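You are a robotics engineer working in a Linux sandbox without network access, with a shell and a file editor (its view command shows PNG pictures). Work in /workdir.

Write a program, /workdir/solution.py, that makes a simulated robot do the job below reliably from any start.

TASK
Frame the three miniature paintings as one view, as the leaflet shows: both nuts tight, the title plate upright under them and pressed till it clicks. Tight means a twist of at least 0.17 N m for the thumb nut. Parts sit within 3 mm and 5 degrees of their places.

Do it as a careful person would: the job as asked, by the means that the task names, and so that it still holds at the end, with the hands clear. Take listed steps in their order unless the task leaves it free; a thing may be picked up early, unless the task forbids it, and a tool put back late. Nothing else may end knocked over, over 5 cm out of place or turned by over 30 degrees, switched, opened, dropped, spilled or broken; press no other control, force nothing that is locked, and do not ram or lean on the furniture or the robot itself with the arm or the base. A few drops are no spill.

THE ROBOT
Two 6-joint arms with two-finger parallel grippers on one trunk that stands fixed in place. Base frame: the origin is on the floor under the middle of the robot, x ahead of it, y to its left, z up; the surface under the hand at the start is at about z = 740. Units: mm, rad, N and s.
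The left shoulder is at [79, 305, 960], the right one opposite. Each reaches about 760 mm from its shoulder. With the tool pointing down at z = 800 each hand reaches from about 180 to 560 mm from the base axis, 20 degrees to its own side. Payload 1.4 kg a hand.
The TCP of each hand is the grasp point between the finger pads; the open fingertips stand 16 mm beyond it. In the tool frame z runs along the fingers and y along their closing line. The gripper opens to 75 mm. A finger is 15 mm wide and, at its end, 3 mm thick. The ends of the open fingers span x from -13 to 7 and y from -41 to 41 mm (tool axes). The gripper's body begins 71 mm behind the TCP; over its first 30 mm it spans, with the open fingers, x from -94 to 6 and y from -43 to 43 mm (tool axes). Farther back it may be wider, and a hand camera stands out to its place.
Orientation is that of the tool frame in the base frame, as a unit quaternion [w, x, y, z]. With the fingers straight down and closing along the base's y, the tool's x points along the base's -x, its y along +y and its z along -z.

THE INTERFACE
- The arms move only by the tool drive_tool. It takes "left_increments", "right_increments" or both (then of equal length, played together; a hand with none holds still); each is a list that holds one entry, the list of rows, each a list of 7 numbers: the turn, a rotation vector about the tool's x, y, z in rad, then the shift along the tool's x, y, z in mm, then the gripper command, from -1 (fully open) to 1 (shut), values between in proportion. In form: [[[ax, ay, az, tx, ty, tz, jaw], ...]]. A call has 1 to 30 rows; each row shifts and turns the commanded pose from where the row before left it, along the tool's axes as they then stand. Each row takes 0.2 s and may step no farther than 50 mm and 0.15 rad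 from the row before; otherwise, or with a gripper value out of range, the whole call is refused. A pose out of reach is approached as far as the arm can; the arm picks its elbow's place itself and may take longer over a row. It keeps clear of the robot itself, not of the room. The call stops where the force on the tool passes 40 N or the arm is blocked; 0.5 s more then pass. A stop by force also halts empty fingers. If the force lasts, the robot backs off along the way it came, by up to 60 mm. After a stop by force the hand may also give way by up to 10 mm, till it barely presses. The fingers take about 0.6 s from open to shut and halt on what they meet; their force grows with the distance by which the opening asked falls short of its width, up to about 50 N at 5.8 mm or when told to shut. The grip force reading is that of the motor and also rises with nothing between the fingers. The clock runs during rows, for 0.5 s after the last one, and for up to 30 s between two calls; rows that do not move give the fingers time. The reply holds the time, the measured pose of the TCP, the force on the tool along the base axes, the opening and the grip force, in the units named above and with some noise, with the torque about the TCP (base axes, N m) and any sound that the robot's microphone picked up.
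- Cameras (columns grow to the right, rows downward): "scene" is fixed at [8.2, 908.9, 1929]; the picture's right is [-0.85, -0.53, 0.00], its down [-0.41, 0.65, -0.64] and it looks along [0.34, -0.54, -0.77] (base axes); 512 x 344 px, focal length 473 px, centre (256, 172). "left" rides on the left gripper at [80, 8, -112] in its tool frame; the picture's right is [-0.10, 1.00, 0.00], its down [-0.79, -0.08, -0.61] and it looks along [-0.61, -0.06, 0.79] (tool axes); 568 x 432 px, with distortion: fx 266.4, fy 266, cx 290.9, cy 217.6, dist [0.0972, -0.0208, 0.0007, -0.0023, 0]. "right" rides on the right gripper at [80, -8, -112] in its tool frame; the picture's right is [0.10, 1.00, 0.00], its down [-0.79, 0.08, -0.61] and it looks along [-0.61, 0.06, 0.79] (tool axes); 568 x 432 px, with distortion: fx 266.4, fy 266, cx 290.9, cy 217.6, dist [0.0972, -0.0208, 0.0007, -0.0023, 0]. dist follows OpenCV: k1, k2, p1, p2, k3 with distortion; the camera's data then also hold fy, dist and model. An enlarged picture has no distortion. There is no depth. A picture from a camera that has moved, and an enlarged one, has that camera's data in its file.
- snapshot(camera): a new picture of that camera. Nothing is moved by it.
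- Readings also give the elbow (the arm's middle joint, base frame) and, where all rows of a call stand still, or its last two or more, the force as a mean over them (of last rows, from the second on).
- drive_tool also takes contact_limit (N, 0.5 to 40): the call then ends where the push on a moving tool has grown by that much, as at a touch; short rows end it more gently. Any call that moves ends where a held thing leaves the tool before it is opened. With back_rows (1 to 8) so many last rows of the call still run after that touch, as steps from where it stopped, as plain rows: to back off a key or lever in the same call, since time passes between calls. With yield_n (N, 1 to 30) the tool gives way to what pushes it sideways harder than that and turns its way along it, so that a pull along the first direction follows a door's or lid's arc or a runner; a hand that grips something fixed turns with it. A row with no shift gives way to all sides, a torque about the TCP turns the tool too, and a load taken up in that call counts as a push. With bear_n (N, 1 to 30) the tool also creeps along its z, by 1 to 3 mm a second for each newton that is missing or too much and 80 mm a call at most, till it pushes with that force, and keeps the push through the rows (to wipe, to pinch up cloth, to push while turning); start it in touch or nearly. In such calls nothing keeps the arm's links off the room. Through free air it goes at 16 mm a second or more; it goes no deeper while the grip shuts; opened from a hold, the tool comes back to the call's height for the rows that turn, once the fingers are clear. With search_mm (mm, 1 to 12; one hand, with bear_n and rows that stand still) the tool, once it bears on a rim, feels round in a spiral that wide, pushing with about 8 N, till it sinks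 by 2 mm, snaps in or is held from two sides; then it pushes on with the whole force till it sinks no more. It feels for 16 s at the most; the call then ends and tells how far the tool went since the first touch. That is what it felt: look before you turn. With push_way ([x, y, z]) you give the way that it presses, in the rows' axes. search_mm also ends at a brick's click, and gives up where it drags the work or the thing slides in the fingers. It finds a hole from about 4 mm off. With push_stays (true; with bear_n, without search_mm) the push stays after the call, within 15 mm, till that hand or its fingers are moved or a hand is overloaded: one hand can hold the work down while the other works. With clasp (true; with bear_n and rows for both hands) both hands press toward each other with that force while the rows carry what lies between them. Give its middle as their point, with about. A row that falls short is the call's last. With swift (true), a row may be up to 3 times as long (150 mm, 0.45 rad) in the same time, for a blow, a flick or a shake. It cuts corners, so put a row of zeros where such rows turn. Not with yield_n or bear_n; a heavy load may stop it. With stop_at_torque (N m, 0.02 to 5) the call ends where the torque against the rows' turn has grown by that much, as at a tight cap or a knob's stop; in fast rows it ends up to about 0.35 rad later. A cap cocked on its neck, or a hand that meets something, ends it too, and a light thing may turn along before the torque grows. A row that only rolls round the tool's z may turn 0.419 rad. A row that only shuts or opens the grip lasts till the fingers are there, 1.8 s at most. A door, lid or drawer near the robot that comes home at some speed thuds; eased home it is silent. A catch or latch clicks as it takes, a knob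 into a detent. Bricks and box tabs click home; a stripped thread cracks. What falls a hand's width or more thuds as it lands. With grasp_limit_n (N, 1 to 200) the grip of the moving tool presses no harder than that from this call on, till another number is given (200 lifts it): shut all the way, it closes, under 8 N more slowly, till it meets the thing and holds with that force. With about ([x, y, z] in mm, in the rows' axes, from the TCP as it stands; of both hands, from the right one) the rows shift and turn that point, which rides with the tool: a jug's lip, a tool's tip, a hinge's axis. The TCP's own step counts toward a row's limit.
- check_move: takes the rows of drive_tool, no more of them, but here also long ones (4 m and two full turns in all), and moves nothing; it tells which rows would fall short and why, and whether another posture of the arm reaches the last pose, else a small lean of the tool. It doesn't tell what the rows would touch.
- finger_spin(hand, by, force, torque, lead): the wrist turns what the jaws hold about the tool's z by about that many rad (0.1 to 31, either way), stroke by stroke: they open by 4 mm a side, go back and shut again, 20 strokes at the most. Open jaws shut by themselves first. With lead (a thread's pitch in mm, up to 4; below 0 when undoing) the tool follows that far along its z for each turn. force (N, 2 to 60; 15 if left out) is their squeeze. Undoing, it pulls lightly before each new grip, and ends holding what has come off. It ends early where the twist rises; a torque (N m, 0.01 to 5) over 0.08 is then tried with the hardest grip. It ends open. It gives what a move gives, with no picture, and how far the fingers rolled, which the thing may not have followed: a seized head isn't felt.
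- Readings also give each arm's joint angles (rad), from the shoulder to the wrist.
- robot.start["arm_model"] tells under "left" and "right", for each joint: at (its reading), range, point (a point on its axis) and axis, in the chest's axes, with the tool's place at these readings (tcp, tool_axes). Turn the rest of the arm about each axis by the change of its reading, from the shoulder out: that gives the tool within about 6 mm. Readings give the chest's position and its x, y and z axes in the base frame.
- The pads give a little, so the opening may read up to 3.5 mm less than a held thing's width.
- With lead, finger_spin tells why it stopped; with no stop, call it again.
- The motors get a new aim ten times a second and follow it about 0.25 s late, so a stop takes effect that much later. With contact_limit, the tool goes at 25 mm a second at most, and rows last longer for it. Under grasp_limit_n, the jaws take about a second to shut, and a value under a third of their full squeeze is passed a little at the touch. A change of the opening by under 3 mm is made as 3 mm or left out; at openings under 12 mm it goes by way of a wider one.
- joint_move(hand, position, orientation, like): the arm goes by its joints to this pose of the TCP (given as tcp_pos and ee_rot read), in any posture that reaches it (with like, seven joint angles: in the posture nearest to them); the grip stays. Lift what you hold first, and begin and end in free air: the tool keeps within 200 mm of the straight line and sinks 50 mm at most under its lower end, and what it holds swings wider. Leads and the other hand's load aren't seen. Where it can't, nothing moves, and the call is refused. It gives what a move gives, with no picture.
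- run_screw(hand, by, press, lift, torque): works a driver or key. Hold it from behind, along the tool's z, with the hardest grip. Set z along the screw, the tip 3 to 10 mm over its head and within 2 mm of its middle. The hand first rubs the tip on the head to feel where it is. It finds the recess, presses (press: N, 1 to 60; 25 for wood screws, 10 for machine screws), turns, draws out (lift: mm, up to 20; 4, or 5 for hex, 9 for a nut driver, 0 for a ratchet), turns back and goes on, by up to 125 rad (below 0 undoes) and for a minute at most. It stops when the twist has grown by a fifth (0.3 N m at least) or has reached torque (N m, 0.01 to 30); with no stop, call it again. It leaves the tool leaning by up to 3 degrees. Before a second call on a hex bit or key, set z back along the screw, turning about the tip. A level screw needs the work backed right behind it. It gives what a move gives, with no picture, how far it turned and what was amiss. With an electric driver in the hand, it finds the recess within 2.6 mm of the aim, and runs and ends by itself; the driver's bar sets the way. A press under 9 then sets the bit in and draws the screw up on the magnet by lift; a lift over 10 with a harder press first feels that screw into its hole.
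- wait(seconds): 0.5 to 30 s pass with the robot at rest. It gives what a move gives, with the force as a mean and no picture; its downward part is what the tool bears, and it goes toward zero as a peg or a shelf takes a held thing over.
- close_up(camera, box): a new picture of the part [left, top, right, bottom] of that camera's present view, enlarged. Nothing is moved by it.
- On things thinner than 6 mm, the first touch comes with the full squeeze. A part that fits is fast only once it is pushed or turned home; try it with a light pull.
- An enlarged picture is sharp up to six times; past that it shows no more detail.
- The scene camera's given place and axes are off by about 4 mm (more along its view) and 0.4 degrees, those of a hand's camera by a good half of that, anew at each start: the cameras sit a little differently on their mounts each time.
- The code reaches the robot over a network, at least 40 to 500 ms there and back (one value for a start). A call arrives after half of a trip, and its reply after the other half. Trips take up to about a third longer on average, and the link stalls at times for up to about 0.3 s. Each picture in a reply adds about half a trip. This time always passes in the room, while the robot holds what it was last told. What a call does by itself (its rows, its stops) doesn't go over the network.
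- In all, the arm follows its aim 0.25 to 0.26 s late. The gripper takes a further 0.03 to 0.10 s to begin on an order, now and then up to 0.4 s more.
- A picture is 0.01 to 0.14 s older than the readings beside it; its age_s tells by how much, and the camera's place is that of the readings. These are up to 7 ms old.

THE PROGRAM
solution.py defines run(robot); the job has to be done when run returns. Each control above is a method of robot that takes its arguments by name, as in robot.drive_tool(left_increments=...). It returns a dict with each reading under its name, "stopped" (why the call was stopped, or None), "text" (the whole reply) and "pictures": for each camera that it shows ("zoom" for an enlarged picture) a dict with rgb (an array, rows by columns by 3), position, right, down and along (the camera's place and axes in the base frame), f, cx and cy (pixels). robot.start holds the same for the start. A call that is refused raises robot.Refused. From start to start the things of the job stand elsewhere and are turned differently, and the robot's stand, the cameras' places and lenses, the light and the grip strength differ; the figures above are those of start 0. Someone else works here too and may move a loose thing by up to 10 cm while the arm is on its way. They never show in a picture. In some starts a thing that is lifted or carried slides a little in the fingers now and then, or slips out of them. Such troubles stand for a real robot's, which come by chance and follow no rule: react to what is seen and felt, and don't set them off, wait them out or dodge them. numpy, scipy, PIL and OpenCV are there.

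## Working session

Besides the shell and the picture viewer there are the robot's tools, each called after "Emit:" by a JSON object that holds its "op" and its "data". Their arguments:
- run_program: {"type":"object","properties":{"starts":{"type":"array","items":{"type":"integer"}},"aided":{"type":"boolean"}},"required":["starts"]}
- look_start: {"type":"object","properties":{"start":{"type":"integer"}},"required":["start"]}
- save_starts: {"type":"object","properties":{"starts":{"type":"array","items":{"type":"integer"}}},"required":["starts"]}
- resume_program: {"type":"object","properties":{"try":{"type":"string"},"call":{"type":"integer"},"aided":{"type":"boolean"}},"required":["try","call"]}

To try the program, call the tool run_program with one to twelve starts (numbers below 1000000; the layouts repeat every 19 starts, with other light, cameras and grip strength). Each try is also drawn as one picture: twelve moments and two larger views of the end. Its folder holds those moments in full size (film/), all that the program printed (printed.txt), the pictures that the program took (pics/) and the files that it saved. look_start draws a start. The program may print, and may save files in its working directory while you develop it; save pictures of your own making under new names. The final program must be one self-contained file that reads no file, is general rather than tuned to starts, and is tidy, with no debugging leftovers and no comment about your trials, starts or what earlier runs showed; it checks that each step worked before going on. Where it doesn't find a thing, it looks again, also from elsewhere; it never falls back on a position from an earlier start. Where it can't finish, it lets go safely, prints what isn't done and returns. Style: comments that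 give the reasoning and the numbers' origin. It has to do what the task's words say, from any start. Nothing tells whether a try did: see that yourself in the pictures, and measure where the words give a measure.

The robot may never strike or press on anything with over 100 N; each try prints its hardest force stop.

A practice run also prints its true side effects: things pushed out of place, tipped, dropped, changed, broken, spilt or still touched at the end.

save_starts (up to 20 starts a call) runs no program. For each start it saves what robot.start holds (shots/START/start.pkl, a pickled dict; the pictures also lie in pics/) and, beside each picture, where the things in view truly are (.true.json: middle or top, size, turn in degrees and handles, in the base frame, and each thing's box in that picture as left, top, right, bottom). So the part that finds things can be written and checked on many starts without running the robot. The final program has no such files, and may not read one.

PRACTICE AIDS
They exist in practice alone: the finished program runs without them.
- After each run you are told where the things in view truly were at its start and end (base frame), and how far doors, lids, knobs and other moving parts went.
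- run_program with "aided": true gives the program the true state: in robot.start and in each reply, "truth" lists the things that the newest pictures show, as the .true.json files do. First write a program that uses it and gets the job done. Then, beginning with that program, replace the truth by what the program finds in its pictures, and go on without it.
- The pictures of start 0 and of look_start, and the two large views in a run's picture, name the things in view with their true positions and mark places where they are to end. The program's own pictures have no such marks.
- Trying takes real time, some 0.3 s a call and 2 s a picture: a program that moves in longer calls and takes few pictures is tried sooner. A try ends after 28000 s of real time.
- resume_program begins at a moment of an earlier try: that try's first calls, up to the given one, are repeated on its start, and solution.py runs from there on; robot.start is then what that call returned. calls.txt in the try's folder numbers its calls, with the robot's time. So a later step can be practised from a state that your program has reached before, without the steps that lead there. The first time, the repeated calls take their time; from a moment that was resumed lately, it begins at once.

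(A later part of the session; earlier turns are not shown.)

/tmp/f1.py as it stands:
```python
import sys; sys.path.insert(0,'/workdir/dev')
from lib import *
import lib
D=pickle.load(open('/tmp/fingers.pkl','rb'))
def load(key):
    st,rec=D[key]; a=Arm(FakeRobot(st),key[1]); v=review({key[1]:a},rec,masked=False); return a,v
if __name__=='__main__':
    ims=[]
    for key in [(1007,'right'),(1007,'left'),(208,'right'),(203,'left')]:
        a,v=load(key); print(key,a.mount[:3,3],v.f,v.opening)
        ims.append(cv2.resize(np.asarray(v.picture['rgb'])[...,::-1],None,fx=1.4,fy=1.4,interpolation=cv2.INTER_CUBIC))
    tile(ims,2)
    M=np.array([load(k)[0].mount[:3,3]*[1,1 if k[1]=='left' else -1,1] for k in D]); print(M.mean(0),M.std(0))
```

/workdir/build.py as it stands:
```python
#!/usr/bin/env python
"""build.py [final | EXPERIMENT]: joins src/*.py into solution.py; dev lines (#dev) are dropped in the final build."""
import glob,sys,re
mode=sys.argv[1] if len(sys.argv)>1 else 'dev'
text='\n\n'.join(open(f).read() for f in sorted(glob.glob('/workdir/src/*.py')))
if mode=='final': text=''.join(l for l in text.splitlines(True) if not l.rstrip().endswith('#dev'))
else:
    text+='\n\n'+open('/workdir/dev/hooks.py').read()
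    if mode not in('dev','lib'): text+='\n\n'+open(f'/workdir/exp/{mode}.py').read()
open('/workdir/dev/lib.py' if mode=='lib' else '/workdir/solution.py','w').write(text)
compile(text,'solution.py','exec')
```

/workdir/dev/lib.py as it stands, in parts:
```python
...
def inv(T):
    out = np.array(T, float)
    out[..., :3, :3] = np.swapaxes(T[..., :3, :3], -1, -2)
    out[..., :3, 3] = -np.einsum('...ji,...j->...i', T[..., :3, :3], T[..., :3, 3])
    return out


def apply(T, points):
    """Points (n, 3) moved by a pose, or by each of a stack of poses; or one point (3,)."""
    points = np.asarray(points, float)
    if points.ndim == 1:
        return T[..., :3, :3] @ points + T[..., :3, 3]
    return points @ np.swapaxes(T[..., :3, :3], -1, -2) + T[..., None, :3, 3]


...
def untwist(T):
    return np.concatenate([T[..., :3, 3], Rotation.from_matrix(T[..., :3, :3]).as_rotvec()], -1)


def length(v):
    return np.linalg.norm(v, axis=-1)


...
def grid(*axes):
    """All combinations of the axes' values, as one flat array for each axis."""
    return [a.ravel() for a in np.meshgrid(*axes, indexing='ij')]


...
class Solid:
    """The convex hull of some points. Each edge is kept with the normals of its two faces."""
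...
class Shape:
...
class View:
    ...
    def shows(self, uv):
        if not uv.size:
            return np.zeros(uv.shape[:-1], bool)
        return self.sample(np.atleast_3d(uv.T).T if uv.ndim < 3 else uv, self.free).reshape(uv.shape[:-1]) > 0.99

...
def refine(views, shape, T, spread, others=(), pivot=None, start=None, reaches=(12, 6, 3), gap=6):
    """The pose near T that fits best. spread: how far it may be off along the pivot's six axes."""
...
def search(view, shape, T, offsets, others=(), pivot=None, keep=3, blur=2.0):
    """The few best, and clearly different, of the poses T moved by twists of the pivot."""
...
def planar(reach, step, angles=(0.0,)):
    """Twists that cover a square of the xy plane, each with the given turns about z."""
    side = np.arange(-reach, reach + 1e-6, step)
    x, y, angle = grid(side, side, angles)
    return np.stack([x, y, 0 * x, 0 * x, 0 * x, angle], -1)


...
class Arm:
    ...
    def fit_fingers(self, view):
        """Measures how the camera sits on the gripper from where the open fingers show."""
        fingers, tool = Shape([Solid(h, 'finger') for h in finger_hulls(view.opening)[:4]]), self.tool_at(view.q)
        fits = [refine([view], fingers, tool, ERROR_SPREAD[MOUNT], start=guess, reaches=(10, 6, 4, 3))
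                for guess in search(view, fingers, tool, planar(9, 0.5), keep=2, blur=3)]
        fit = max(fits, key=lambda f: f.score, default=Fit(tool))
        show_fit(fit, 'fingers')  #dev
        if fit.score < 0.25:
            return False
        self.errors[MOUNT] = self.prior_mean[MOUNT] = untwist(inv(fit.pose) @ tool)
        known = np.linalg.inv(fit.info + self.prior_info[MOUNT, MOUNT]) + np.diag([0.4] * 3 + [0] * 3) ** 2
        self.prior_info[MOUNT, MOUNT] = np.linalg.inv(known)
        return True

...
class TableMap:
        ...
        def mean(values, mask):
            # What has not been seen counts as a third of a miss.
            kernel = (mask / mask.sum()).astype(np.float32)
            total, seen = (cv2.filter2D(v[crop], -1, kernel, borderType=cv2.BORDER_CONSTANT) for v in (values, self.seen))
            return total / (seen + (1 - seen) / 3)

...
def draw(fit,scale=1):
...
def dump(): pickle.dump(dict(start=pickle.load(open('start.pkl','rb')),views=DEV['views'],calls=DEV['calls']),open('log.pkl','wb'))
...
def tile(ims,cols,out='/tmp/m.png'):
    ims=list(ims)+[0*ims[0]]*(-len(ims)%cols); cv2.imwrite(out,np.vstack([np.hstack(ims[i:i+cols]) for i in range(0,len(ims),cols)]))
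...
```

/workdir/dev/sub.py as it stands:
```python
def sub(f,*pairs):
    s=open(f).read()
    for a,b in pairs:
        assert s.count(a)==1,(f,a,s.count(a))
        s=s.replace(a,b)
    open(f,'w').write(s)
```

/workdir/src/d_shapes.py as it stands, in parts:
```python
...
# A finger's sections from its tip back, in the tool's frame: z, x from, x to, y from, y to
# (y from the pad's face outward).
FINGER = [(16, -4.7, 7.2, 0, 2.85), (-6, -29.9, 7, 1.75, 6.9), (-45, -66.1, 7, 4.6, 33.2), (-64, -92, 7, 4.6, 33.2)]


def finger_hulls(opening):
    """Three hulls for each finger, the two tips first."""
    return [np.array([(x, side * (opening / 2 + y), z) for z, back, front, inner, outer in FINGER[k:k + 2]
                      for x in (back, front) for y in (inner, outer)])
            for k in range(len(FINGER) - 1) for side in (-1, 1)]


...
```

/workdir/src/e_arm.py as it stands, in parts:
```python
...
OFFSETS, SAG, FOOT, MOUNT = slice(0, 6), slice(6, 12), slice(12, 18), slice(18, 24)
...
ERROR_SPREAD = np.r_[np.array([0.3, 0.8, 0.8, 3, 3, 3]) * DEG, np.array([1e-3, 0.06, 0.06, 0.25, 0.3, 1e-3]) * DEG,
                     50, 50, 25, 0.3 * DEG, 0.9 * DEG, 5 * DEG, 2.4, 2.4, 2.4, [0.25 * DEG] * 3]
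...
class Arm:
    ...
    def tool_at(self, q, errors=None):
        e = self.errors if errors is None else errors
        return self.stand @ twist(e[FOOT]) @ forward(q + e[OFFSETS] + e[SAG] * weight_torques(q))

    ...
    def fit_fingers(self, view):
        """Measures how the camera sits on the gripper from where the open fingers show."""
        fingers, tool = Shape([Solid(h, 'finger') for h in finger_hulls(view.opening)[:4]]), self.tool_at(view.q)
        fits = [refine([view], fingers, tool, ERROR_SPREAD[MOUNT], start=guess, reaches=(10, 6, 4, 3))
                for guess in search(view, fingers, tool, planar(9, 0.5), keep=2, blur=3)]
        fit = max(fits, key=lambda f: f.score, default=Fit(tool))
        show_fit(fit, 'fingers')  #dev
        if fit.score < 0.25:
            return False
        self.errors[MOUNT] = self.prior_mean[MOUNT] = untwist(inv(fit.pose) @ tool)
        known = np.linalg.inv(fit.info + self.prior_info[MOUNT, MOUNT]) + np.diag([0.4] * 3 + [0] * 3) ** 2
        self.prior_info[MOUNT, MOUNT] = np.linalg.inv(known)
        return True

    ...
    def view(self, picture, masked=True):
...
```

```bash
cd /workdir; cat src/c_vision.py; cat exp/feel.py; cat dev/hooks.py
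```

```text
# ---------------------------------------------------------------------------------------------
# Seeing. A thing is a union of convex solids. Its pose is found by laying the edges that it
# should show over the picture and sliding them onto the colour steps that are there.

# Typical colours in even light. Only the direction of a step between two of them is used, in
# log-chroma, which a camera's colour cast and exposure leave alone. None: colour not foreseeable.
PAINTS = dict(table=(112, 160, 135), wood=(228, 197, 145), card=(208, 205, 197), rail=(130, 80, 60),
              brass=(160, 130, 35), steel=(170, 175, 185), white=(235, 235, 235), yellow=(245, 210, 60),
              blue=(50, 110, 210), green=(50, 160, 65), sky=None, hole=None, mirror=None, finger=None)
PAINT = {name: i for i, name in enumerate(PAINTS)}
CHROMA = unit(np.array([[1, -1, 0], [0.5, 0.5, -1]])).T


def log_colour(rgb):
    return np.log(np.asarray(rgb, np.float32) + 20)  # the offset keeps the grain of dark pixels small


def shear(rgb):
    """Log-chroma (u, v). v runs from blue to yellow; u from green to red, sheared so that sun and shade share it."""
    return log_colour(rgb) @ (CHROMA @ [[1, 0], [-0.3, 1]]).astype(np.float32)


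TINT = np.array([log_colour(c) @ CHROMA if c else (np.nan, np.nan) for c in PAINTS.values()])
WARM = [PAINT[name] for name in ('wood', 'card', 'rail')]  # these never look as green as the table


class Solid:
    """The convex hull of some points. Each edge is kept with the normals of its two faces."""

    def __init__(self, points, paint):
        points = np.array(points, float)
        hull = ConvexHull(points)
        self.paint, self.volume = paint, hull.volume
        self.points = points[hull.vertices]
        self.planes = hull.equations[np.unique(hull.equations.round(4) + 0.0, axis=0, return_index=True)[1]]
        self.middle = (points.min(0) + points.max(0)) / 2
        self.radius = length(points - self.middle).max()
        found = []
        for i, (corners, beside) in enumerate(zip(hull.simplices, hull.neighbors)):
            for k in range(3):
                a, b = hull.equations[i, :3], hull.equations[beside[k], :3]
                if beside[k] > i and a @ b < 0.9999:
                    found.append([points[corners[k - 1]], points[corners[k - 2]], a, b])
        self.edges = np.array(found).reshape(-1, 4, 3)


def box(x, y, size, low, high, paint, bevel=0.0):
    levels = (low, 0), (high - bevel, 0), (high, bevel)
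    return Solid([(x + i * (size[0] / 2 - b), y + j * (size[1] / 2 - b), z)
                  for z, b in levels for i in (-1, 1) for j in (-1, 1)], paint)


def peg(x, y, widths, levels, paint, sides=16):
    """A round solid that has these widths, or this one, at these heights."""
    radii = np.broadcast_to(widths, len(levels)) / (1 + np.cos(np.pi / sides))  # the polygon's mean radius is the circle's
    return Solid([(x + r * np.cos(a), y + r * np.sin(a), z)
                  for r, z in zip(radii, levels) for a in np.arange(sides) * 2 * np.pi / sides], paint)


def block(low, high):
    """A box to keep clear of: its pose and half its size."""
    return shift(*np.add(low, high) / 2), np.subtract(high, low) / 2


class Shape:
    def __init__(self, solids, blocks=None):
        self.solids = solids
        self.blocks = blocks or [block(s.points.min(0), s.points.max(0)) for s in solids if np.ptp(s.points[:, 2]) > 2]
        self.edges = np.concatenate([s.edges for s in solids])
        self.points = np.concatenate([s.points for s in solids])
        self.centre = np.average([s.middle for s in solids], 0, [s.volume for s in solids])
        self.low, self.high = self.points.min(0), self.points.max(0)
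        self.corners = np.array(list(itertools.product(*zip(self.low, self.high))))


def cast(rays, bodies):
    """Distance, paint, normal and body number of what unit rays from the origin hit first.
    Behind all bodies lies the table."""
    n = len(rays)
    distance, paint = np.full(n, 1e6), np.full(n, PAINT['table'])
    normal, body = np.zeros((n, 3)), np.full(n, -1)
    for number, (shape, T) in enumerate(bodies):
        origin, ways = inv(T)[:3, 3], rays @ T[:3, :3]
        for solid in shape.solids:
            to = solid.middle - origin
            i = np.flatnonzero(to @ to - (ways @ to) ** 2 < solid.radius ** 2)
            if not len(i):
                continue
            rate = ways[i] @ solid.planes[:, :3].T + 1e-12
            t = -(solid.planes[:, :3] @ origin + solid.planes[:, 3]) / rate
            entries = np.where(rate < 0, t, -1e9)
            face, entry = entries.argmax(1), entries.max(1)
            hit = (entry < np.where(rate > 0, t, 1e9).min(1)) & (entry > 0) & (entry < distance[i])
            i = i[hit]
            distance[i], paint[i], body[i] = entry[hit], PAINT[solid.paint], number
            normal[i] = solid.planes[face[hit], :3] @ T[:3, :3].T
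    return distance, paint, normal, body


class View:
    """A picture, the pose of its camera, and a mask of what the gripper hides."""

    def __init__(self, picture, arm=None):
        self.picture, self.arm = picture, arm
        rgb = np.asarray(picture['rgb'])
        self.height, self.width = rgb.shape[:2]
        self.f = picture['f']
        self.image = cv2.GaussianBlur(rgb.astype(np.float32), (0, 0), 0.7)
        self.free = np.ones(rgb.shape[:2], np.float32)
        # In the sun, colours burn out channel by channel, at a level that differs between pictures.
        self.white = np.maximum(np.percentile(self.image[::3, ::3], 99.7, axis=(0, 1)), 205) - 10
        self.burnt = cv2.dilate((self.image > self.white).any(-1).astype(np.float32), np.ones((5, 5)))
        u, _, v = np.linalg.svd(np.array([picture[k] for k in ('right', 'down', 'along')], float).T)
        self.pose = shift(*picture['position'])
        self.pose[:3, :3] = u @ v

    def pixels(self, points):
        """Where points given in the camera's frame lie in the picture."""
        p, z = self.picture, np.maximum(points[..., 2], 1.0)
        x, y = points[..., 0] / z, points[..., 1] / z
        if p.get('dist') is not None:
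            k1, k2, p1, p2, k3 = p['dist']
            r = np.minimum(x * x + y * y, 2.5)  # the lens model folds back beyond the picture's corners
            g = 1 + r * (k1 + r * (k2 + r * k3))
            x, y = x * g + 2 * p1 * x * y + p2 * (r + 2 * x * x), y * g + p1 * (r + 2 * y * y) + 2 * p2 * x * y
        return np.stack([p['cx'] + p['f'] * x, p['cy'] + p.get('fy', p['f']) * y], -1) - 0.5

    def project(self, points):
        return self.pixels(apply(inv(self.pose), points))

    def sample(self, uv, image=None):
        """Values at a table (rows, columns, 2) of pixel places; 0 outside the picture."""
        uv = np.clip(uv, -9, 9999).astype(np.float32)
        return cv2.remap(self.image if image is None else image, uv[..., 0], uv[..., 1], cv2.INTER_LINEAR)

    def shows(self, uv):
        if not uv.size:
            return np.zeros(uv.shape[:-1], bool)
        return self.sample(np.atleast_3d(uv.T).T if uv.ndim < 3 else uv, self.free).reshape(uv.shape[:-1]) > 0.99

    def hide(self, hulls, margin):
        """Masks convex hulls given in the camera's frame, with a margin in pixels."""
        mask = np.zeros(self.free.shape, np.uint8)
        for points in hulls:
            points = (points[:, None] + points).reshape(-1, 3) / 2  # midpoints follow the lens's bend
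            uv = np.clip(self.pixels(points[points[:, 2] > 15]), -9000, 9000)
            if len(uv):
                cv2.fillConvexPoly(mask, cv2.convexHull(uv.astype(np.int32)), 1)
        self.free[cv2.distanceTransform(1 - mask, cv2.DIST_L2, 3) <= margin] = 0


class Outline:
    """Points, some `gap` pixels apart, on the edges that a shape shows among other bodies."""

    def __init__(self, view, shape, T, others, gap):
        bodies = [(s, inv(view.pose) @ M) for s, M in [(shape, T), *others]]
        M = bodies[0][1]
        a, b = apply(M, shape.edges[:, 0]), apply(M, shape.edges[:, 1])
        n1, n2 = shape.edges[:, 2] @ M[:3, :3].T, shape.edges[:, 3] @ M[:3, :3].T
        seen1, seen2 = (a * n1).sum(1) < 0, (a * n2).sum(1) < 0
        keep = (seen1 ^ seen2) | (seen1 & seen2 & ((n1 * n2).sum(1) < 0.5))  # silhouettes and sharp creases
        a, b = a[keep], b[keep]
        nearest = np.maximum(np.minimum(a[:, 2], b[:, 2]), 90)
        counts = np.clip(np.ceil(2 * length(b - a) * view.f / nearest / gap), 1, 600).astype(int)
        edge = np.repeat(np.arange(len(a)), counts)
        step = (b - a)[edge] / counts[edge, None]
        X = a[edge] + step * (np.arange(len(edge)) - (np.cumsum(counts) - counts)[edge] + 0.5)[:, None]
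        uv, along = view.pixels(X), view.pixels(X + step / 2) - view.pixels(X - step / 2)
        run = np.cumsum(np.minimum(length(along) / gap * np.where(counts[edge] > 2, 1, 1.5), 1))
        keep = (np.diff(np.floor(run), prepend=0) > 0) & (X[:, 2] > 20)
        keep[keep] = view.shows(uv[keep])
        X, uv, along, step = X[keep], uv[keep], unit(along[keep]), step[keep]
        across = np.stack([-along[:, 1], along[:, 0]], 1)

        # Two rays, just either side of each point, tell if it is in sight and what meets there.
        ray, far, spread = unit(X), length(X), 1.2 / view.f
        side = unit(np.cross(ray, step))
        side *= spread * np.sign(((view.pixels(X + side) - uv) * across).sum(1))[:, None]
        (da, db), (pa, pb), (na, nb), (ba, bb) = (
            np.split(v, 2) for v in cast(unit(np.concatenate([ray + side, ray - side])), bodies))
        slack = 6 * spread * far + 0.3
        own = ((ba == 0) & (abs(da - far) < slack)) | ((bb == 0) & (abs(db - far) < slack))
        marked = (pa != pb) | ((na * nb).sum(1) < 0.6) | (abs(da - db) > 2 * slack + 2)
        horizon = ((pa == PAINT['sky']) | (pb == PAINT['sky'])) & (ba == bb) & ((na * nb).sum(1) > 0.6)  # not straight
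        keep = own & marked & ~horizon & (np.minimum(da, db) > far - slack)
        self.view, self.gap = view, gap
        self.points, self.uv, self.across = apply(inv(M), X[keep]), uv[keep], across[keep]
        # The steps in colour that are due: as they are, and with one side or the other burnt out to white.
        (ta, wa), (tb, wb) = ((TINT[p], TINT[p] * (p == PAINT['rail'])[:, None]) for p in (pa[keep], pb[keep]))
        tints = np.nan_to_num([ta - tb, wa - tb, ta - wb]) * (pa != pb)[keep, None]
        self.tints = (unit(tints) * (length(tints) > 0.12)[..., None]).astype(np.float32)
        on_table = (pa == PAINT['table']) | (pb == PAINT['table'])
        self.warm_side = (on_table * (1 * np.isin(pa, WARM) - np.isin(pb, WARM)))[keep]
        self.on_hole = ((pa == PAINT['hole']) | (pb == PAINT['hole']))[keep]
        self.weight = np.where(pa == pb, 0.4, 1.0)[keep]  # mere shading is the weaker witness
        if keep.any():  # and glare on both sides of an edge is next to none
            sides = view.sample(self.uv[:, None] + self.across[:, None] * np.c_[[-2.5, 2.5]])
            self.weight[((sides > view.white).sum(-1) > 1).all(1)] *= 0.2

    def response(self, a, b, burnt, which=slice(None)):
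        """How much the step from colours b to colours a (points, tries, 3) is the one foreseen."""
        step = log_colour(a) - log_colour(b)
        light, colour = step.mean(-1), step @ CHROMA.astype(np.float32)
        plain, a_white, b_white = self.tints[:, which, None]
        tints = np.stack(np.broadcast_arrays(plain, np.where(light[..., None] > 0, a_white, b_white)))
        along = (colour * tints).sum(-1)
        # A step in brightness alone, as at a shadow's edge, counts little where a colour step is due.
        r = np.where(tints.any(-1), np.maximum(along + np.minimum(0.35 * abs(light), 0.03 + abs(along)), 0),
                     0.6 * np.hypot(light, length(colour)))
        return np.maximum(r[0], r[1] * burnt)

    def steps(self, reach):
        """Offsets and strengths (0..1) of the five best colour steps across each point."""
        offsets = np.arange(-reach - 1, reach + 2.0)
        line = self.uv[:, None] + offsets[:, None] * self.across[:, None]
        aside = self.across[:, None, ::-1] * [1, -1] * self.gap / 3
        colours = sum(self.view.sample(line + k * aside) for k in (-1, 0, 1)) / 3
        free = self.view.shows(line)
        burnt = self.view.sample(line[:, 1:-1], self.view.burnt)
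        r = self.response(colours[:, 2:], colours[:, :-2], burnt) * (free[:, 2:] & free[:, :-2])
        before, here, after = r[:, :-2], r[:, 1:-1], r[:, 2:]
        strength = np.where((here >= before) & (here > after), here, 0)
        if self.view.arm.table_green is not None:  # a shadow's edge or a plank's joint has the table on both sides
            warmth = np.clip((shear(colours)[..., 0] - self.view.arm.table_green) / 0.06, 0.1, 1)
            side = self.warm_side[:, None]
            strength *= np.where(side > 0, warmth[:, 4:], np.where(side < 0, warmth[:, :-4], 1))
        strength = np.maximum(strength - 0.7 * np.median(r, axis=1, keepdims=True), 0)  # less the grain
        place = offsets[2:-2] + 0.5 * (before - after) / np.minimum(before - 2 * here + after, -1e-9)
        best = np.argsort(-strength, 1)[:, :5]
        place, s = np.take_along_axis(place, best, 1), np.take_along_axis(strength, best, 1)
        return place, s * s / (s * s + 0.05 ** 2) * np.sqrt(np.minimum(s / 0.3, 1))

    def jacobian(self, T, pivot):
        """Pixels that each point moves across its edge for a twist of the pivot frame."""
        small = np.array([1e-2] * 3 + [1e-4] * 3)
        moved = inv(self.view.pose) @ pivot @ twist(np.vstack([np.zeros(6), np.diag(small)])) @ inv(pivot) @ T
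        uv = self.view.pixels(apply(moved, self.points))
        return ((uv[1:] - uv[0]) * self.across).sum(-1).T / small


class Fit:
    """pose; score, the share of the foreseen edges that are there; support, their number;
    info, the information that they give on a twist of the pivot frame; hits, how well each is there."""

    def __init__(self, pose, score=0.0, support=0.0, info=None, outlines=(), hits=()):
        self.pose, self.score, self.support, self.info = pose, score, support, info
        self.outlines, self.hits = outlines, hits

    @property
    def merit(self):
        """Like the score where a shape fills a picture, which takes some 150 points, and less where it hides.
        Holes count threefold: little else tells a nut's top from its underside."""
        weight = np.concatenate([[]] + [o.weight * (1 + 2 * o.on_hole) for o in self.outlines])
        return np.dot(weight, self.hits) / np.sqrt(150 * max(weight.sum(), 1))


def refine(views, shape, T, spread, others=(), pivot=None, start=None, reaches=(12, 6, 3), gap=6):
    """The pose near T that fits best. spread: how far it may be off along the pivot's six axes."""
    pivot = T if pivot is None else pivot
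    prior = np.diag(np.asarray(spread, float) ** -2)
    pose = T if start is None else start
    for reach in reaches:
        outlines = [o for o in (Outline(v, shape, pose, others, gap) for v in views) if len(o.uv)]
        if not outlines:
            return Fit(pose)
        so_far = untwist(inv(pivot) @ pose @ inv(T) @ pivot)
        frame = pivot @ twist(so_far)
        J = np.concatenate([o.jacobian(pose, frame) for o in outlines])
        weight = np.concatenate([o.weight for o in outlines])
        place, strength = (np.concatenate(v) for v in zip(*[o.steps(reach + 3) for o in outlines]))
        d = np.zeros(6)
        # Each point is drawn to the steps near it; "near" narrows as the fit settles.
        for near in np.geomspace(reach / 2, max(reach / 6, 0.6), 6):
            off = place - (J @ d)[:, None]
            pull = strength * np.exp(-0.5 * (off / near) ** 2)
            total = pull.sum(1)
            weighted = J.T * (weight * total / (total + 0.08) / (2 * near) ** 2)
            info = weighted @ J
            d += np.linalg.solve(info + prior, weighted @ ((pull * off).sum(1) / (total + 1e-9)) - prior @ (so_far + d))
        pose = frame @ twist(d) @ inv(frame) @ pose
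    hits = (strength * np.exp(-0.5 * (place - (J @ d)[:, None]) ** 2)).max(1)
    return Fit(pose, weight @ hits / weight.sum(), weight @ hits, info, outlines, hits)


def search(view, shape, T, offsets, others=(), pivot=None, keep=3, blur=2.0):
    """The few best, and clearly different, of the poses T moved by twists of the pivot."""
    pivot = T if pivot is None else pivot
    outline = Outline(view, shape, T, others, 10)
    if len(outline.uv) < 5:
        return []
    some = np.linspace(0, len(outline.uv) - 1, min(140, len(outline.uv))).astype(int)
    image = cv2.GaussianBlur(view.image, (0, 0), 0.7 * blur)
    poses = pivot @ twist(offsets) @ inv(pivot) @ T
    across, scores, marks = outline.across[some, None] * blur, [], []
    for batch in np.array_split(poses, len(poses) // 2000 + 1):
        uv = view.pixels(apply(inv(view.pose) @ batch, outline.points[some])).swapaxes(0, 1)
        a, b = uv + across, uv - across
        r = outline.response(view.sample(a, image), view.sample(b, image), view.sample(uv, view.burnt), some)
        r *= view.shows(a) & view.shows(b)
        scores.append(outline.weight[some] @ (r / (r + 0.1)))
        marks.append(uv[::len(uv) // 8 + 1])
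    scores, marks, best = np.concatenate(scores), np.concatenate(marks, 1), []
    while len(best) < keep and scores.max() > 0:
        k = scores.argmax()
        best.append(poses[k])
        scores[length(marks - marks[:, k:k + 1]).mean(0) < 3 * blur] = 0
    return best


def planar(reach, step, angles=(0.0,)):
    """Twists that cover a square of the xy plane, each with the given turns about z."""
    side = np.arange(-reach, reach + 1e-6, step)
    x, y, angle = grid(side, side, angles)
    return np.stack([x, y, 0 * x, 0 * x, 0 * x, angle], -1)
def run(robot):
    b,resumed=begin(Job,robot)
    try:
        trouble=b.persist(b.survey); save_state(b,'survey')
        t=b.things['plate']
        t.goal=shift(0,-DOWEL_Y,BOARD_TOP-16)
        def step():
            arm,goal=b.fetch(t)
            b.gauge(arm,goal)
        b.persist(step)
        print(*[l[:150] for l in open('log.txt') if any(k in l for k in('foot','gripped plate','gauge'))],sep='')
    finally: dump(); save_state(b,'end')
# ---- development hooks
import pickle,time,os
np.set_printoptions(precision=2,suppress=True,linewidth=170)
DEV=dict(views=[],calls=[],t0=time.time(),n=0)
def say(*a):
    if os.getcwd()=='/workdir': return
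    with open('log.txt','a') as f: print('%4.0f #%d'%(time.time()-DEV['t0'],DEV['n']),*a,file=f)
def note_view(v):
    v.number=DEV['n']
    if os.getcwd()=='/workdir': return
    pic=dict(v.picture,rgb=cv2.imencode('.png',np.asarray(v.picture['rgb']),[cv2.IMWRITE_PNG_COMPRESSION,1])[1])
    with open('views.pkl','ab') as f: pickle.dump(dict(n=DEV['n'],hand=v.arm.name,q=v.q,opening=v.opening,picture=pic,errors=v.arm.errors.copy(),stand=v.arm.stand,green=v.arm.table_green,load=v.arm.load and (v.arm.load[0].name,v.arm.load[1]),taken=v.arm.taken),f)
def note_call(arm,rows,options):
    DEV['calls'].append(dict(n=DEV['n'],hand=arm.name,rows=rows,options=options,aim=arm.aim,q=arm.q,reply={k:v for k,v in arm.reply.items() if k not in('pictures','truth')}))
    if arm.reply['stopped']: say('STOP',arm.name,arm.reply['stopped'])
    snd=[l for l in arm.reply['text'].split('\n') if not l.startswith(('left_','right_','time','chest','left joints allow','right joints allow'))]
    if snd: say('TEXT',snd)
class Counted:
    def __init__(s,r): s._r=r; s.start=r.start; s.Refused=r.Refused; DEV['truth']=r.start.get('truth')
    def __getattr__(s,k):
        def f(**a):
            DEV['n']+=1; r=getattr(s._r,k)(**a)
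            if r.get('truth'): DEV['truth']=r['truth']
            return r
        return f
def dev_save(robot,**extra):
    pickle.dump(dict(start=robot.start,views=DEV['views'],calls=DEV['calls'],**extra),open('log.pkl','wb'))
def draw(fit,scale=1):
    ims=[];k=0
    for o in fit.outlines:
        im=cv2.resize(np.asarray(o.view.picture['rgb'])[...,::-1].copy(),None,fx=scale,fy=scale,interpolation=cv2.INTER_CUBIC)
        uv=o.view.project(apply(fit.pose,o.points))
        for p in uv:
            h=fit.hits[k];k+=1
            cv2.circle(im,tuple(int(round(((x+.5)*scale-.5)*16)) for x in p),16,(255,0,255) if h>.25 else (0,0,255),-1,cv2.LINE_AA,4)
        ims.append(im)
    return ims
def show_fit(fit,tag):
    if os.getcwd()=='/workdir': return
    os.makedirs('fits',exist_ok=True)
    for i,im in enumerate(draw(fit)):
        cv2.putText(im,'%s %.2f %d'%(tag,fit.score,fit.support),(4,424),0,.5,(0,255,255),1)
        cv2.imwrite('fits/%03d_%s%s.jpg'%(DEV['n'],tag.replace(' ','_'),i or ''),im)
def pp(T): return '[%.1f %.1f %.1f | %.1f %.1f %.1f]'%(*T[:3,3],*(Rotation.from_matrix(T[:3,:3]).as_euler('xyz')/DEG))
class FakeRobot:
    def __init__(s,start): s.start=start
def replay(run):
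    d=f'/workdir/runs/{run}/'
    L=pickle.load(open(d+'log.pkl','rb')) if os.path.exists(d+'log.pkl') else dict(start=pickle.load(open(d+'start.pkl','rb')))
    if os.path.exists(d+'views.pkl'):
        L['views']=[]; f=open(d+'views.pkl','rb')
        while f.peek(1): L['views'].append(pickle.load(f))
    return L,{h:Arm(FakeRobot(L['start']),h) for h in('left','right')}
def review(arms,rec,own=False,masked=True):
    a=arms[rec['hand']]; a.opening=rec['opening']
    if own: a.errors=rec['errors'].copy(); a.stand=rec['stand']; a.table_green=rec.get('green',a.table_green)
    pic=rec['picture']
    if np.ndim(pic['rgb'])<3: pic=dict(pic,rgb=cv2.imdecode(pic['rgb'],1))
    v=a.view(pic,masked); v.number=rec['n']; return v
import json,io
def save_state(b,tag):
    os.makedirs('state',exist_ok=True)
    S=dict(leaflet=b.leaflet,things={n:{k:v for k,v in t.__dict__.items() if k not in('shape','grip','failures')} for n,t in b.things.items()},n=DEV['n'],
           failures={n:[(a.name,T) for a,T in t.failures] for n,t in b.things.items()},
           arms=[dict({k:v for k,v in a.__dict__.items() if k not in('robot','lens','reply','load')},held=a.load and (a.load[0].name,a.load[1])) for a in b.arms],rest=b.rest,setbacks=b.setbacks)
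    pickle.dump(S,open('state/%03d_%s.pkl'%(DEV['n'],tag.replace(' ','_')),'wb')); say('STATE',tag)
def load_state(cls,robot,path):
    S=pickle.load(open(path,'rb')); run=os.path.dirname(os.path.dirname(path))
    live=robot.start; robot.start=pickle.load(open(run+'/start.pkl','rb')); b=cls(robot); pickle.dump(robot.start,open('start.pkl','wb')); b.leaflet=S['leaflet']; DEV['n']=S['n']
    if 'rest' in S['things']:
        T=S['things'].pop('rest')['pose']; S['things']['plate']['pose']=T@HALF_TURN if T[0,0]<0 else T
    b.rest=S.get('rest'); b.setbacks=S.get('setbacks',0)
    for n,d in S['things'].items(): b.things[n].__dict__.update({k:v for k,v in d.items() if k not in('goal','alike','size','colours','motif')})
    if b.rest is not None: b.things['plate'].shape=PLATE
    for a,d in zip(b.arms,S['arms']):
        a.__dict__.update(d)
        if d.get('held'): a.load=b.things[d['held'][0]],d['held'][1]
    for t in b.things.values(): t.failures=[(b.arms[h=='right'],T) for h,T in S.get('failures',{}).get(t.name,[])]
    return b
def begin(cls,robot):
    "resumes from the state named in dev/resume.txt if the robot's clock has run"
    robot=Counted(robot)
    if robot.start.get('time',1)!=0 or 'arm_model' not in robot.start: return load_state(cls,robot,open('/workdir/dev/resume.txt').read().strip()),True
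    pickle.dump(robot.start,open('start.pkl','wb')); return cls(robot),False
def dump(): pickle.dump(dict(start=pickle.load(open('start.pkl','rb')),views=DEV['views'],calls=DEV['calls']),open('log.pkl','wb'))
def force(a): return np.array(a.reply[a.name+'_force'])
def nut_truth(): return [(t['centre'],t['yaw'],t['tilt']) for t in DEV.get('truth') or [] if 'nut' in t['name'] and t['centre'][2]>770]
def truth_of(*tag): return [(t['name'],t['centre'],t['yaw'],t['tilt']) for t in DEV.get('truth') or [] if any(k in t['name'] for k in tag)]
def truth_on_board(thing):
    "true offset from the goal, board frame"
    L=DEV.get('truth') or []
    DEV['board']=next((t for t in L if 'board' in t['name']),DEV.get('board'))
    if not DEV['board']: return ''
    key=thing.name.split()[-1]; key={'rail':'long' if thing.grip is LONG_GRIP else 'short'}.get(key,key)
    c=DEV['board']['centre']; due=apply(thing.goal,(thing.shape.low+thing.shape.high)/2)
    off=[(np.array([c[1]-t['centre'][1],t['centre'][0]-c[0],t['centre'][2]-740])-due,t) for t in L if key in t['name']]
    if not off: return ''
    o,t=min(off,key=lambda v:length(v[0])); return 'TRUE %s yaw %s tilt %s'%(o.round(1),t['yaw'],t['tilt'])
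def crops(fit,size=300,pad=12):
    out=[];k=0
    for o in fit.outlines:
        uv=o.view.project(apply(fit.pose,o.points)); c=(uv.min(0)+uv.max(0))/2; r=np.ptp(uv,axis=0).max()/2+pad; s=size/2/r
        A=np.array([[s,0,size/2-s*c[0]],[0,s,size/2-s*c[1]]]); im=cv2.warpAffine(np.asarray(o.view.picture['rgb'])[...,::-1].copy(),A,(size,size),flags=cv2.INTER_CUBIC)
        for p in uv:
            cv2.circle(im,tuple(int(round(x*16)) for x in A@[*p,1]),24,(255,0,255) if fit.hits[k]>.25 else (0,0,255),-1,cv2.LINE_AA,4); k+=1
        cv2.putText(im,'#%d %.2f %d'%(o.view.number,fit.score,fit.support),(4,size-6),0,.5,(0,255,255),1)
        out.append(im)
    return out
def tile(ims,cols,out='/tmp/m.png'):
    ims=list(ims)+[0*ims[0]]*(-len(ims)%cols); cv2.imwrite(out,np.vstack([np.hstack(ims[i:i+cols]) for i in range(0,len(ims),cols)]))
def note_try(thing,fits,worth,weight): DEV.setdefault('tries',[]).append((worth,weight,fits))
def note_examine(thing,views,T,eye,others):
    DEV['tries']=[]
    if os.getcwd()=='/workdir': return
    names={id(v):k for k,v in list(globals().items())+[('P'+k,v) for k,v in PAINTINGS.items()] if isinstance(v,Shape)}
    with open('exams.pkl','ab') as f: pickle.dump(dict(n=DEV['n'],thing=thing.name,shape=names[id(thing.shape)],views=[v.number for v in views],T=T,eye=eye,others=[(names[id(s)],M) for s,M in others],truth=DEV.get('truth'),board=DEV.get('board')),f)
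def show_lie(thing,fit):
    if fit.pose is None: return say('LIE none')
    say('LIE',thing.name,'%.2f'%fit.score,pp(fit.pose),'tilt %.0f'%(tilt(fit.pose)/DEG),truth_near(thing,fit.pose),' '.join('%.2f(%.2f,%.0f)'%(w,k,tilt(f[0].pose)/DEG) for w,k,f in sorted(DEV['tries'],key=lambda v:-v[0])[:5]))
    if os.getcwd()=='/workdir': return
    os.makedirs('fits',exist_ok=True); ims=[im for f in fit.fits for im in crops(f,400,25)]
    if ims: cv2.imwrite('fits/%03d_lie_%s.jpg'%(DEV['n'],thing.name.replace(' ','_')),np.hstack(ims))
def truth_near(thing,T,L=None,board=None):
    L=L or DEV.get('truth') or []
    DEV['board']=board or next((t for t in L if 'board' in t['name']),DEV.get('board'))
    if not DEV['board']: return ''
    key=thing.name.split()[-1]; key={'rail':'long' if thing.grip is LONG_GRIP else 'short','plate':'title'}.get(key,key)
    c=DEV['board']['centre']; due=apply(T,(thing.shape.low+thing.shape.high)/2)
    off=[(np.array([c[1]-t['centre'][1],t['centre'][0]-c[0],t['centre'][2]-740])-due,t) for t in L if key in t['name']]
    if not off: return 'TRUE ?'
    o,t=min(off,key=lambda v:length(v[0])); return 'TRUE %s yaw %s tilt %s'%(o.round(0),(t['yaw']+90+180)%360-180,t['tilt'])
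```

```bash
cd /workdir; cat > /tmp/e1.py <<'E'
import sys; sys.path.insert(0,'/workdir/dev')
from sub import sub
sub('/workdir/src/d_shapes.py',
('''# (y from the pad's face outward).
FINGER = [(16, -4.7, 7.2, 0, 2.85), (-6, -29.9, 7, 1.75, 6.9), (-45, -66.1, 7, 4.6, 33.2), (-64, -92, 7, 4.6, 33.2)]


def finger_hulls(opening):
    """Three hulls for each finger, the two tips first."""
    return [np.array([(x, side * (opening / 2 + y), z) for z, back, front, inner, outer in FINGER[k:k + 2]
                      for x in (back, front) for y in (inner, outer)])
            for k in range(len(FINGER) - 1) for side in (-1, 1)]
''','''# (y from the pad's face outward). The first list is the room that it takes, the second its very outline.
FINGER = [(16, -4.7, 7.2, 0, 2.85), (-6, -29.9, 7, 1.75, 6.9), (-45, -66.1, 7, 4.6, 33.2), (-64, -92, 7, 4.6, 33.2)]
FINGER_OUTLINE = FINGER[:2] + [(-11, -34.5, 7, 2.1, 7.9), (-40, -61.5, 7, 4.2, 20)]


def finger_hulls(opening, sections=FINGER):
    """Three hulls for each finger, the two tips first."""
    return [np.array([(x, side * (opening / 2 + y), z) for z, back, front, inner, outer in sections[k:k + 2]
                      for x in (back, front) for y in (inner, outer)])
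            for k in range(len(sections) - 1) for side in (-1, 1)]


def finger_shape(opening):
    """The fingers as their camera sees them. Of all the sections, only the tip has a rim that shows."""
    shape = Shape([Solid(hull, 'finger') for hull in finger_hulls(opening, FINGER_OUTLINE)])
    z = shape.edges[:, :2, 2]
    shape.edges = shape.edges[(z[:, 0] != z[:, 1]) | (z.min(1) > 0)]
    return shape
'''))
sub('/workdir/src/e_arm.py',
("fingers, tool = Shape([Solid(h, 'finger') for h in finger_hulls(view.opening)[:4]]), self.tool_at(view.q)",
 "fingers, tool = finger_shape(view.opening), self.tool_at(view.q)"),
("planar(9, 0.5), keep=2, blur=3)","planar(9, 0.5), keep=3, blur=3)"))
E
./py /tmp/e1.py; ./build.py lib; sed -n 95,135p src/i_bench.py
cat > /tmp/f4.py <<'E'
import sys; sys.path.insert(0,'/tmp')
from f1 import *
def fits(a,v,keep):
    s=finger_shape(v.opening); tool=a.tool_at(v.q)
    F=[refine([v],s,tool,ERROR_SPREAD[MOUNT],start=g,reaches=(10,6,4,3)) for g in search(v,s,tool,planar(9,0.5),keep=keep,blur=3)]
    F.append(refine([v],s,tool,ERROR_SPREAD[MOUNT],reaches=(10,6,4,3)))
    for f in F:
        f.mount=untwist(inv(f.pose)@tool); f.tip=apply(inv(tool)@f.pose,(0,0,16))-[0,0,16]
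    return F
R={}
for key in D:
    a,v=load(key); F=fits(a,v,5)
    R[key]=[np.r_[f.tip,f.score] for f in F]
    b2=max(F[:2],key=lambda f:f.score); b3=max(F[:3],key=lambda f:f.score); b=max(F,key=lambda f:f.score)
    if length(b2.tip-b.tip)>0.7 or length(b.tip)>8 or b.score<0.45: print(key,b2.tip,'%.2f'%b2.score,b3.tip,'%.2f'%b3.score,b.tip,'%.2f'%b.score)
pickle.dump(R,open('/tmp/R4.pkl','wb'))
T=np.array([max(r,key=lambda v:v[3]) for r in R.values()]); print(T.mean(0),T.std(0),T.min(0),T.max(0))
E
time ./py /tmp/f4.py
```

```text
    def board_views(self, arm):
        """Close views of the board. With the hand rolled far both ways, they tell the wrist's errors apart."""
        near_end = np.clip(arm.base[0, 3] / 2, -90, 90)
        points = np.stack(grid(near_end + np.arange(-90, 91, 30), np.arange(-80, 81, 40), [BOARD_TOP]), -1)
        for rolls in (-70, -90), (-20, 0, 20), (70, 90):
            pose = vantage(arm, points, self.obstacles(), rolls)
            if pose is not None:
                self.travel(arm, arm.within_reach(shift(z=max((90 if arm.sightings else 120) - pose[2, 3], 0)) @ pose))
                yield arm.close_up(points, 1.5)

    def survey(self):
        """Finds the board with each hand's camera, then the leaflet, then the parts."""
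        views, self.things, self.leaflet = {}, all_things(), None
        for arm in self.arms:
            arm.forget()
        for arm in self.arms:
            views[arm] = self.sweep(arm, SURVEY)
            arm.table_green = np.median([table_chroma(view)[0] for view in views[arm]])
            if not arm.fit_fingers(arm.close_up(apply(arm.pose, np.concatenate(finger_hulls(75)[::3])), masked=False)):
                arm.fit_fingers(arm.view(views[arm][1].picture, masked=False))
            self.park(arm)
        found = [arm for arm in self.arms if self.find_board(arm, views[arm])]
        for arm in self.arms:
            if not found:
                views[arm] += self.sweep(arm, SECOND_SURVEY)
                found = [arm] * self.find_board(arm, views[arm])
        if not found:
            raise Setback('the board was not found')
        for arm in self.arms:
            if arm not in found:
                arm.stand = found[0].base @ inv(found[0].foot) @ arm.foot
        self.leaflet = find_leaflet([arm.place(v) for arm in found for v in views[arm]])
        if self.leaflet is None:
            raise Setback('the leaflet was not found')
        for arm in self.arms[::-1]:
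            for view in self.board_views(arm):
                views[arm].append(view)
                if arm in found:
                    self.sight_board(arm, view, True)
            if arm not in found and not self.find_board(arm, views[arm]):
(48, 'left') [ 9.65 -0.83 -4.29] 0.43 [ 5.62 -0.6  -9.54] 0.54 [ 5.62 -0.6  -9.54] 0.54
(62, 'left') [-2.27 -1.58  0.2 ] 0.44 [-2.27 -1.58  0.2 ] 0.44 [-2.27 -1.58  0.2 ] 0.44
(76, 'right') [-1.53 -0.28  0.58] 0.45 [-1.53 -0.28  0.58] 0.45 [-1.53 -0.28  0.58] 0.45
(112, 'left') [ 6.5  -0.37  0.14] 0.46 [ 1.09 -0.2  -7.12] 0.69 [ 1.09 -0.2  -7.12] 0.69
(114, 'left') [ 0.14 -2.96 -0.28] 0.42 [ 0.14 -2.96 -0.28] 0.42 [ 0.14 -2.96 -0.28] 0.42
(94, 'left') [-2.14 -2.7  -0.73] 0.44 [-2.14 -2.7  -0.73] 0.44 [-2.14 -2.7  -0.74] 0.44
(135, 'right') [-6.37  2.45  1.67] 0.44 [-6.37  2.45  1.67] 0.44 [-1.38 -0.47 -6.56] 0.66
(137, 'right') [-2.1   1.1   0.32] 0.39 [-2.1   1.1   0.32] 0.39 [ 2.32 -1.74 -7.57] 0.60
(203, 'right') [-4.28 -2.61  1.61] 0.39 [-4.28 -2.61  1.61] 0.39 [-4.28 -2.61  1.61] 0.39
(205, 'right') [-8.18  3.48  1.82] 0.63 [-8.18  3.48  1.82] 0.63 [-8.18  3.48  1.82] 0.63
(215, 'right') [-2.32 -1.5  -1.53] 0.43 [-2.32 -1.5  -1.53] 0.43 [-2.32 -1.5  -1.53] 0.43
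(217, 'right') [-5.86 -4.09 -0.59] 0.45 [-5.86 -4.09 -0.59] 0.45 [-5.86 -4.09 -0.59] 0.45
[-1.44 -0.13 -1.56  0.6 ] [2.33 1.75 2.5  0.07] [-8.18 -4.33 -9.54  0.39] [5.62 4.42 3.59 0.74]
real	0m21.380s
user	0m21.046s
sys	0m0.943s
```

```bash
cd /workdir; cat > /tmp/f5.py <<'E'
import sys,time; sys.path.insert(0,'/tmp')
from f1 import *
R4=pickle.load(open('/tmp/R4.pkl','rb'))
side=np.arange(-10,10.1,1.0)
OFF=np.pad(np.stack(grid(side,side,side),-1),((0,0),(0,3)))
def fits(a,v,keep):
    s=finger_shape(v.opening); tool=a.tool_at(v.q)
    F=[refine([v],s,tool,ERROR_SPREAD[MOUNT],start=g,reaches=(10,6,4,3)) for g in search(v,s,tool,OFF,keep=keep,blur=3)]
    for f in F:
        f.mount=untwist(inv(f.pose)@tool); f.tip=apply(inv(tool)@f.pose,(0,0,16))-[0,0,16]
    return F
R={};t0=time.time()
for key in D:
    a,v=load(key); F=fits(a,v,5)
    R[key]=[np.r_[f.tip,f.score] for f in F]
    old=max(R4[key],key=lambda v:v[3])
    b3=max(F[:3],key=lambda f:f.score); b=max(F,key=lambda f:f.score)
    if length(b3.tip-b.tip)>0.7 or length(b.tip-old[:3])>0.7 or b.score<0.46: print(key,old,F[0].tip,'%.2f'%F[0].score,b3.tip,'%.2f'%b3.score,b.tip,'%.2f'%b.score)
print((time.time()-t0)/len(D))
pickle.dump(R,open('/tmp/R5.pkl','wb'))
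T=np.array([max(r,key=lambda v:v[3]) for r in R.values()]); print(T.mean(0),T.std(0),T.min(0),T.max(0))
E
time ./py /tmp/f5.py
```

```text
(62, 'left') [-2.27 -1.58  0.2   0.44] [-2.27 -1.58  0.2 ] 0.44 [-2.27 -1.58  0.2 ] 0.44 [-2.27 -1.58  0.2 ] 0.44
(76, 'right') [-1.53 -0.28  0.58  0.45] [-1.53 -0.28  0.58] 0.45 [-1.52 -0.28  0.57] 0.45 [-1.53 -0.28  0.58] 0.45
(114, 'left') [ 0.14 -2.96 -0.28  0.42] [ 0.14 -2.96 -0.27] 0.42 [ 0.14 -2.96 -0.27] 0.42 [ 0.14 -2.96 -0.28] 0.42
(94, 'left') [-2.14 -2.7  -0.74  0.44] [-2.14 -2.7  -0.73] 0.44 [-2.14 -2.7  -0.73] 0.44 [-2.14 -2.7  -0.73] 0.44
(203, 'right') [-4.28 -2.61  1.61  0.39] [-4.28 -2.61  1.63] 0.39 [-4.29 -2.61  1.62] 0.39 [-4.29 -2.61  1.62] 0.39
(212, 'left') [-2.38 -1.09 -3.1   0.45] [-2.39 -1.09 -3.11] 0.45 [-2.39 -1.09 -3.11] 0.45 [-2.39 -1.09 -3.11] 0.45
(215, 'right') [-2.32 -1.5  -1.53  0.43] [-2.31 -1.5  -1.53] 0.42 [-2.31 -1.5  -1.53] 0.42 [-2.31 -1.5  -1.53] 0.42
(217, 'right') [-5.86 -4.09 -0.59  0.45] [-5.86 -4.09 -0.59] 0.45 [-5.86 -4.09 -0.59] 0.45 [-5.86 -4.09 -0.59] 0.45
0.3123236738500141
[-1.44 -0.13 -1.56  0.6 ] [2.33 1.75 2.5  0.07] [-8.17 -4.33 -9.55  0.39] [5.61 4.42 3.59 0.74]
real	0m52.964s
user	0m53.245s
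sys	0m2.673s
```

```bash
cd /workdir; cat > /tmp/e2.py <<'E'
import sys; sys.path.insert(0,'/workdir/dev')
from sub import sub
sub('/workdir/src/e_arm.py',
('''        fits = [refine([view], fingers, tool, ERROR_SPREAD[MOUNT], start=guess, reaches=(10, 6, 4, 3))
                for guess in search(view, fingers, tool, planar(9, 0.5), keep=3, blur=3)]
''','''        shifts = np.pad(np.stack(grid(*[np.arange(-10, 11.0)] * 3), -1), ((0, 0), (0, 3)))  # four times the spread
        fits = [refine([view], fingers, tool, ERROR_SPREAD[MOUNT], start=guess, reaches=(10, 6, 4, 3))
                for guess in search(view, fingers, tool, shifts, keep=3, blur=3)]
'''))
E
./py /tmp/e2.py; ./build.py lib
cat > /tmp/f6.py <<'E'
import sys,time; sys.path.insert(0,'/tmp')
from f1 import *
import lib
ims=[]
def sf(fit,tag):
    im=draw(fit)[0]; cv2.putText(im,'%s %.2f'%(K,fit.score),(4,20),0,.6,(0,255,255),2); ims.append(im)
lib.show_fit=sf
for K in [(48,'left'),(205,'right'),(135,'right'),(137,'right'),(203,'right'),(1007,'right')]:
    a,v=load(K); print(K,a.fit_fingers(v),a.errors[MOUNT])
tile(ims,3)
E
./py /tmp/f6.py
```

```text
(48, 'left') True [-5.63  0.58  9.56 -0.    0.   -0.  ]
(205, 'right') True [ 8.22 -3.41 -1.81  0.   -0.    0.01]
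(135, 'right') True [1.35 0.51 6.56 0.   0.   0.  ]
(137, 'right') True [-2.31  1.74  7.57  0.   -0.    0.  ]
(203, 'right') True [ 4.2   2.59 -1.64 -0.    0.    0.  ]
(1007, 'right') True [-0.62  3.4   5.31  0.    0.    0.  ]
```

View /tmp/m.png

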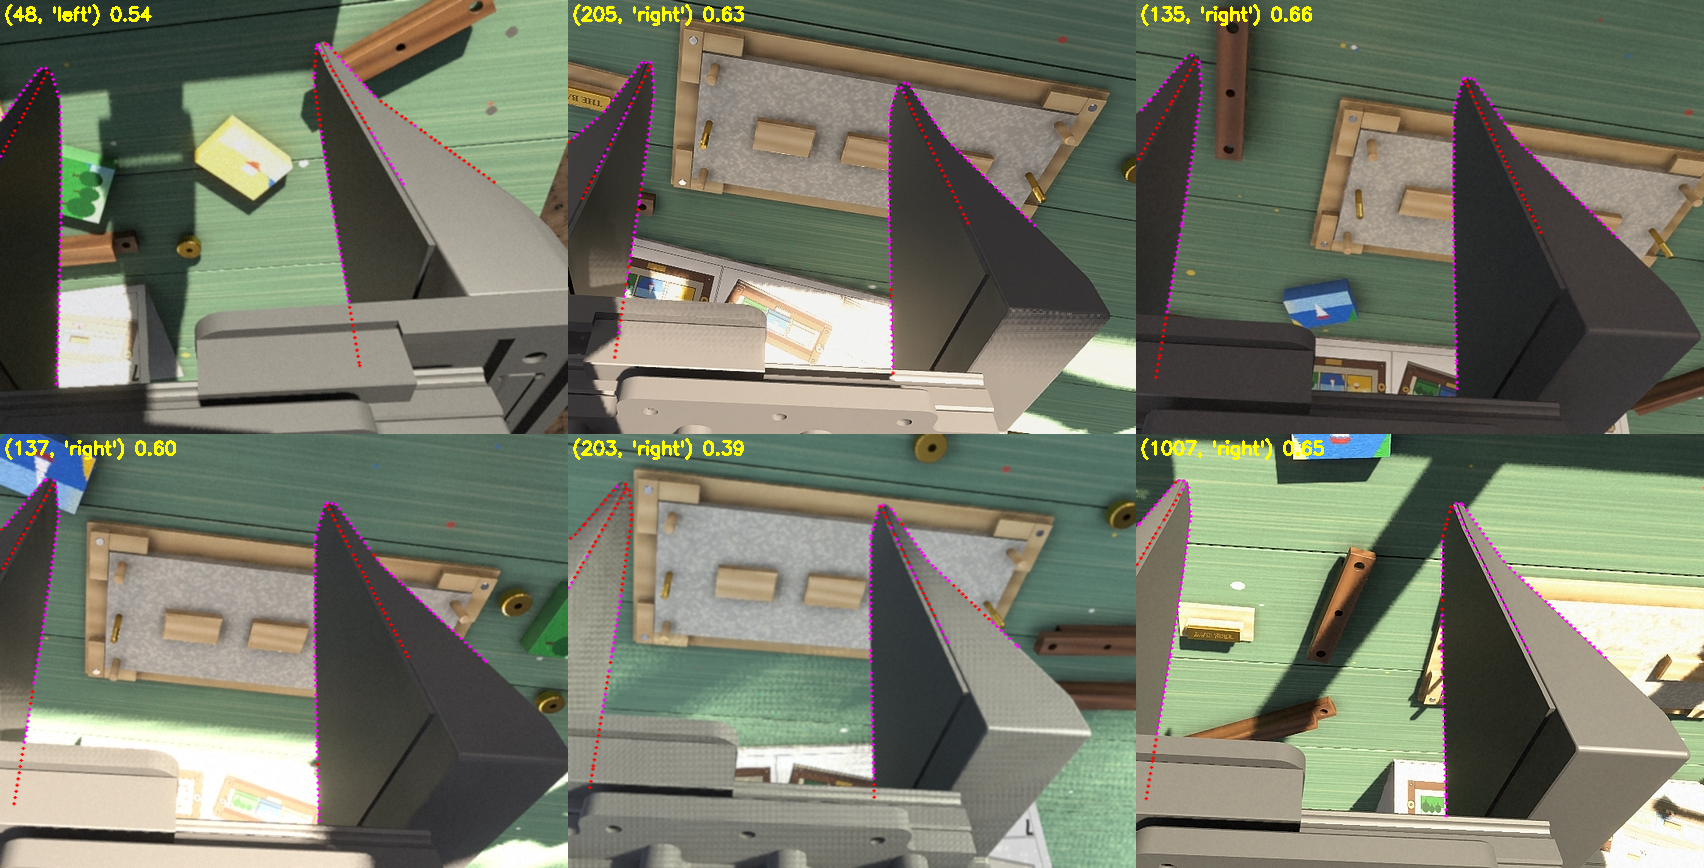

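```bash
cd /workdir; sed -i 's/if fit.score < 0.25:\n            return False/XX/' src/e_arm.py; grep -n "fit.score < 0.25" src/e_arm.py; ./build.py feel
```

```text
106:        if fit.score < 0.25:
```

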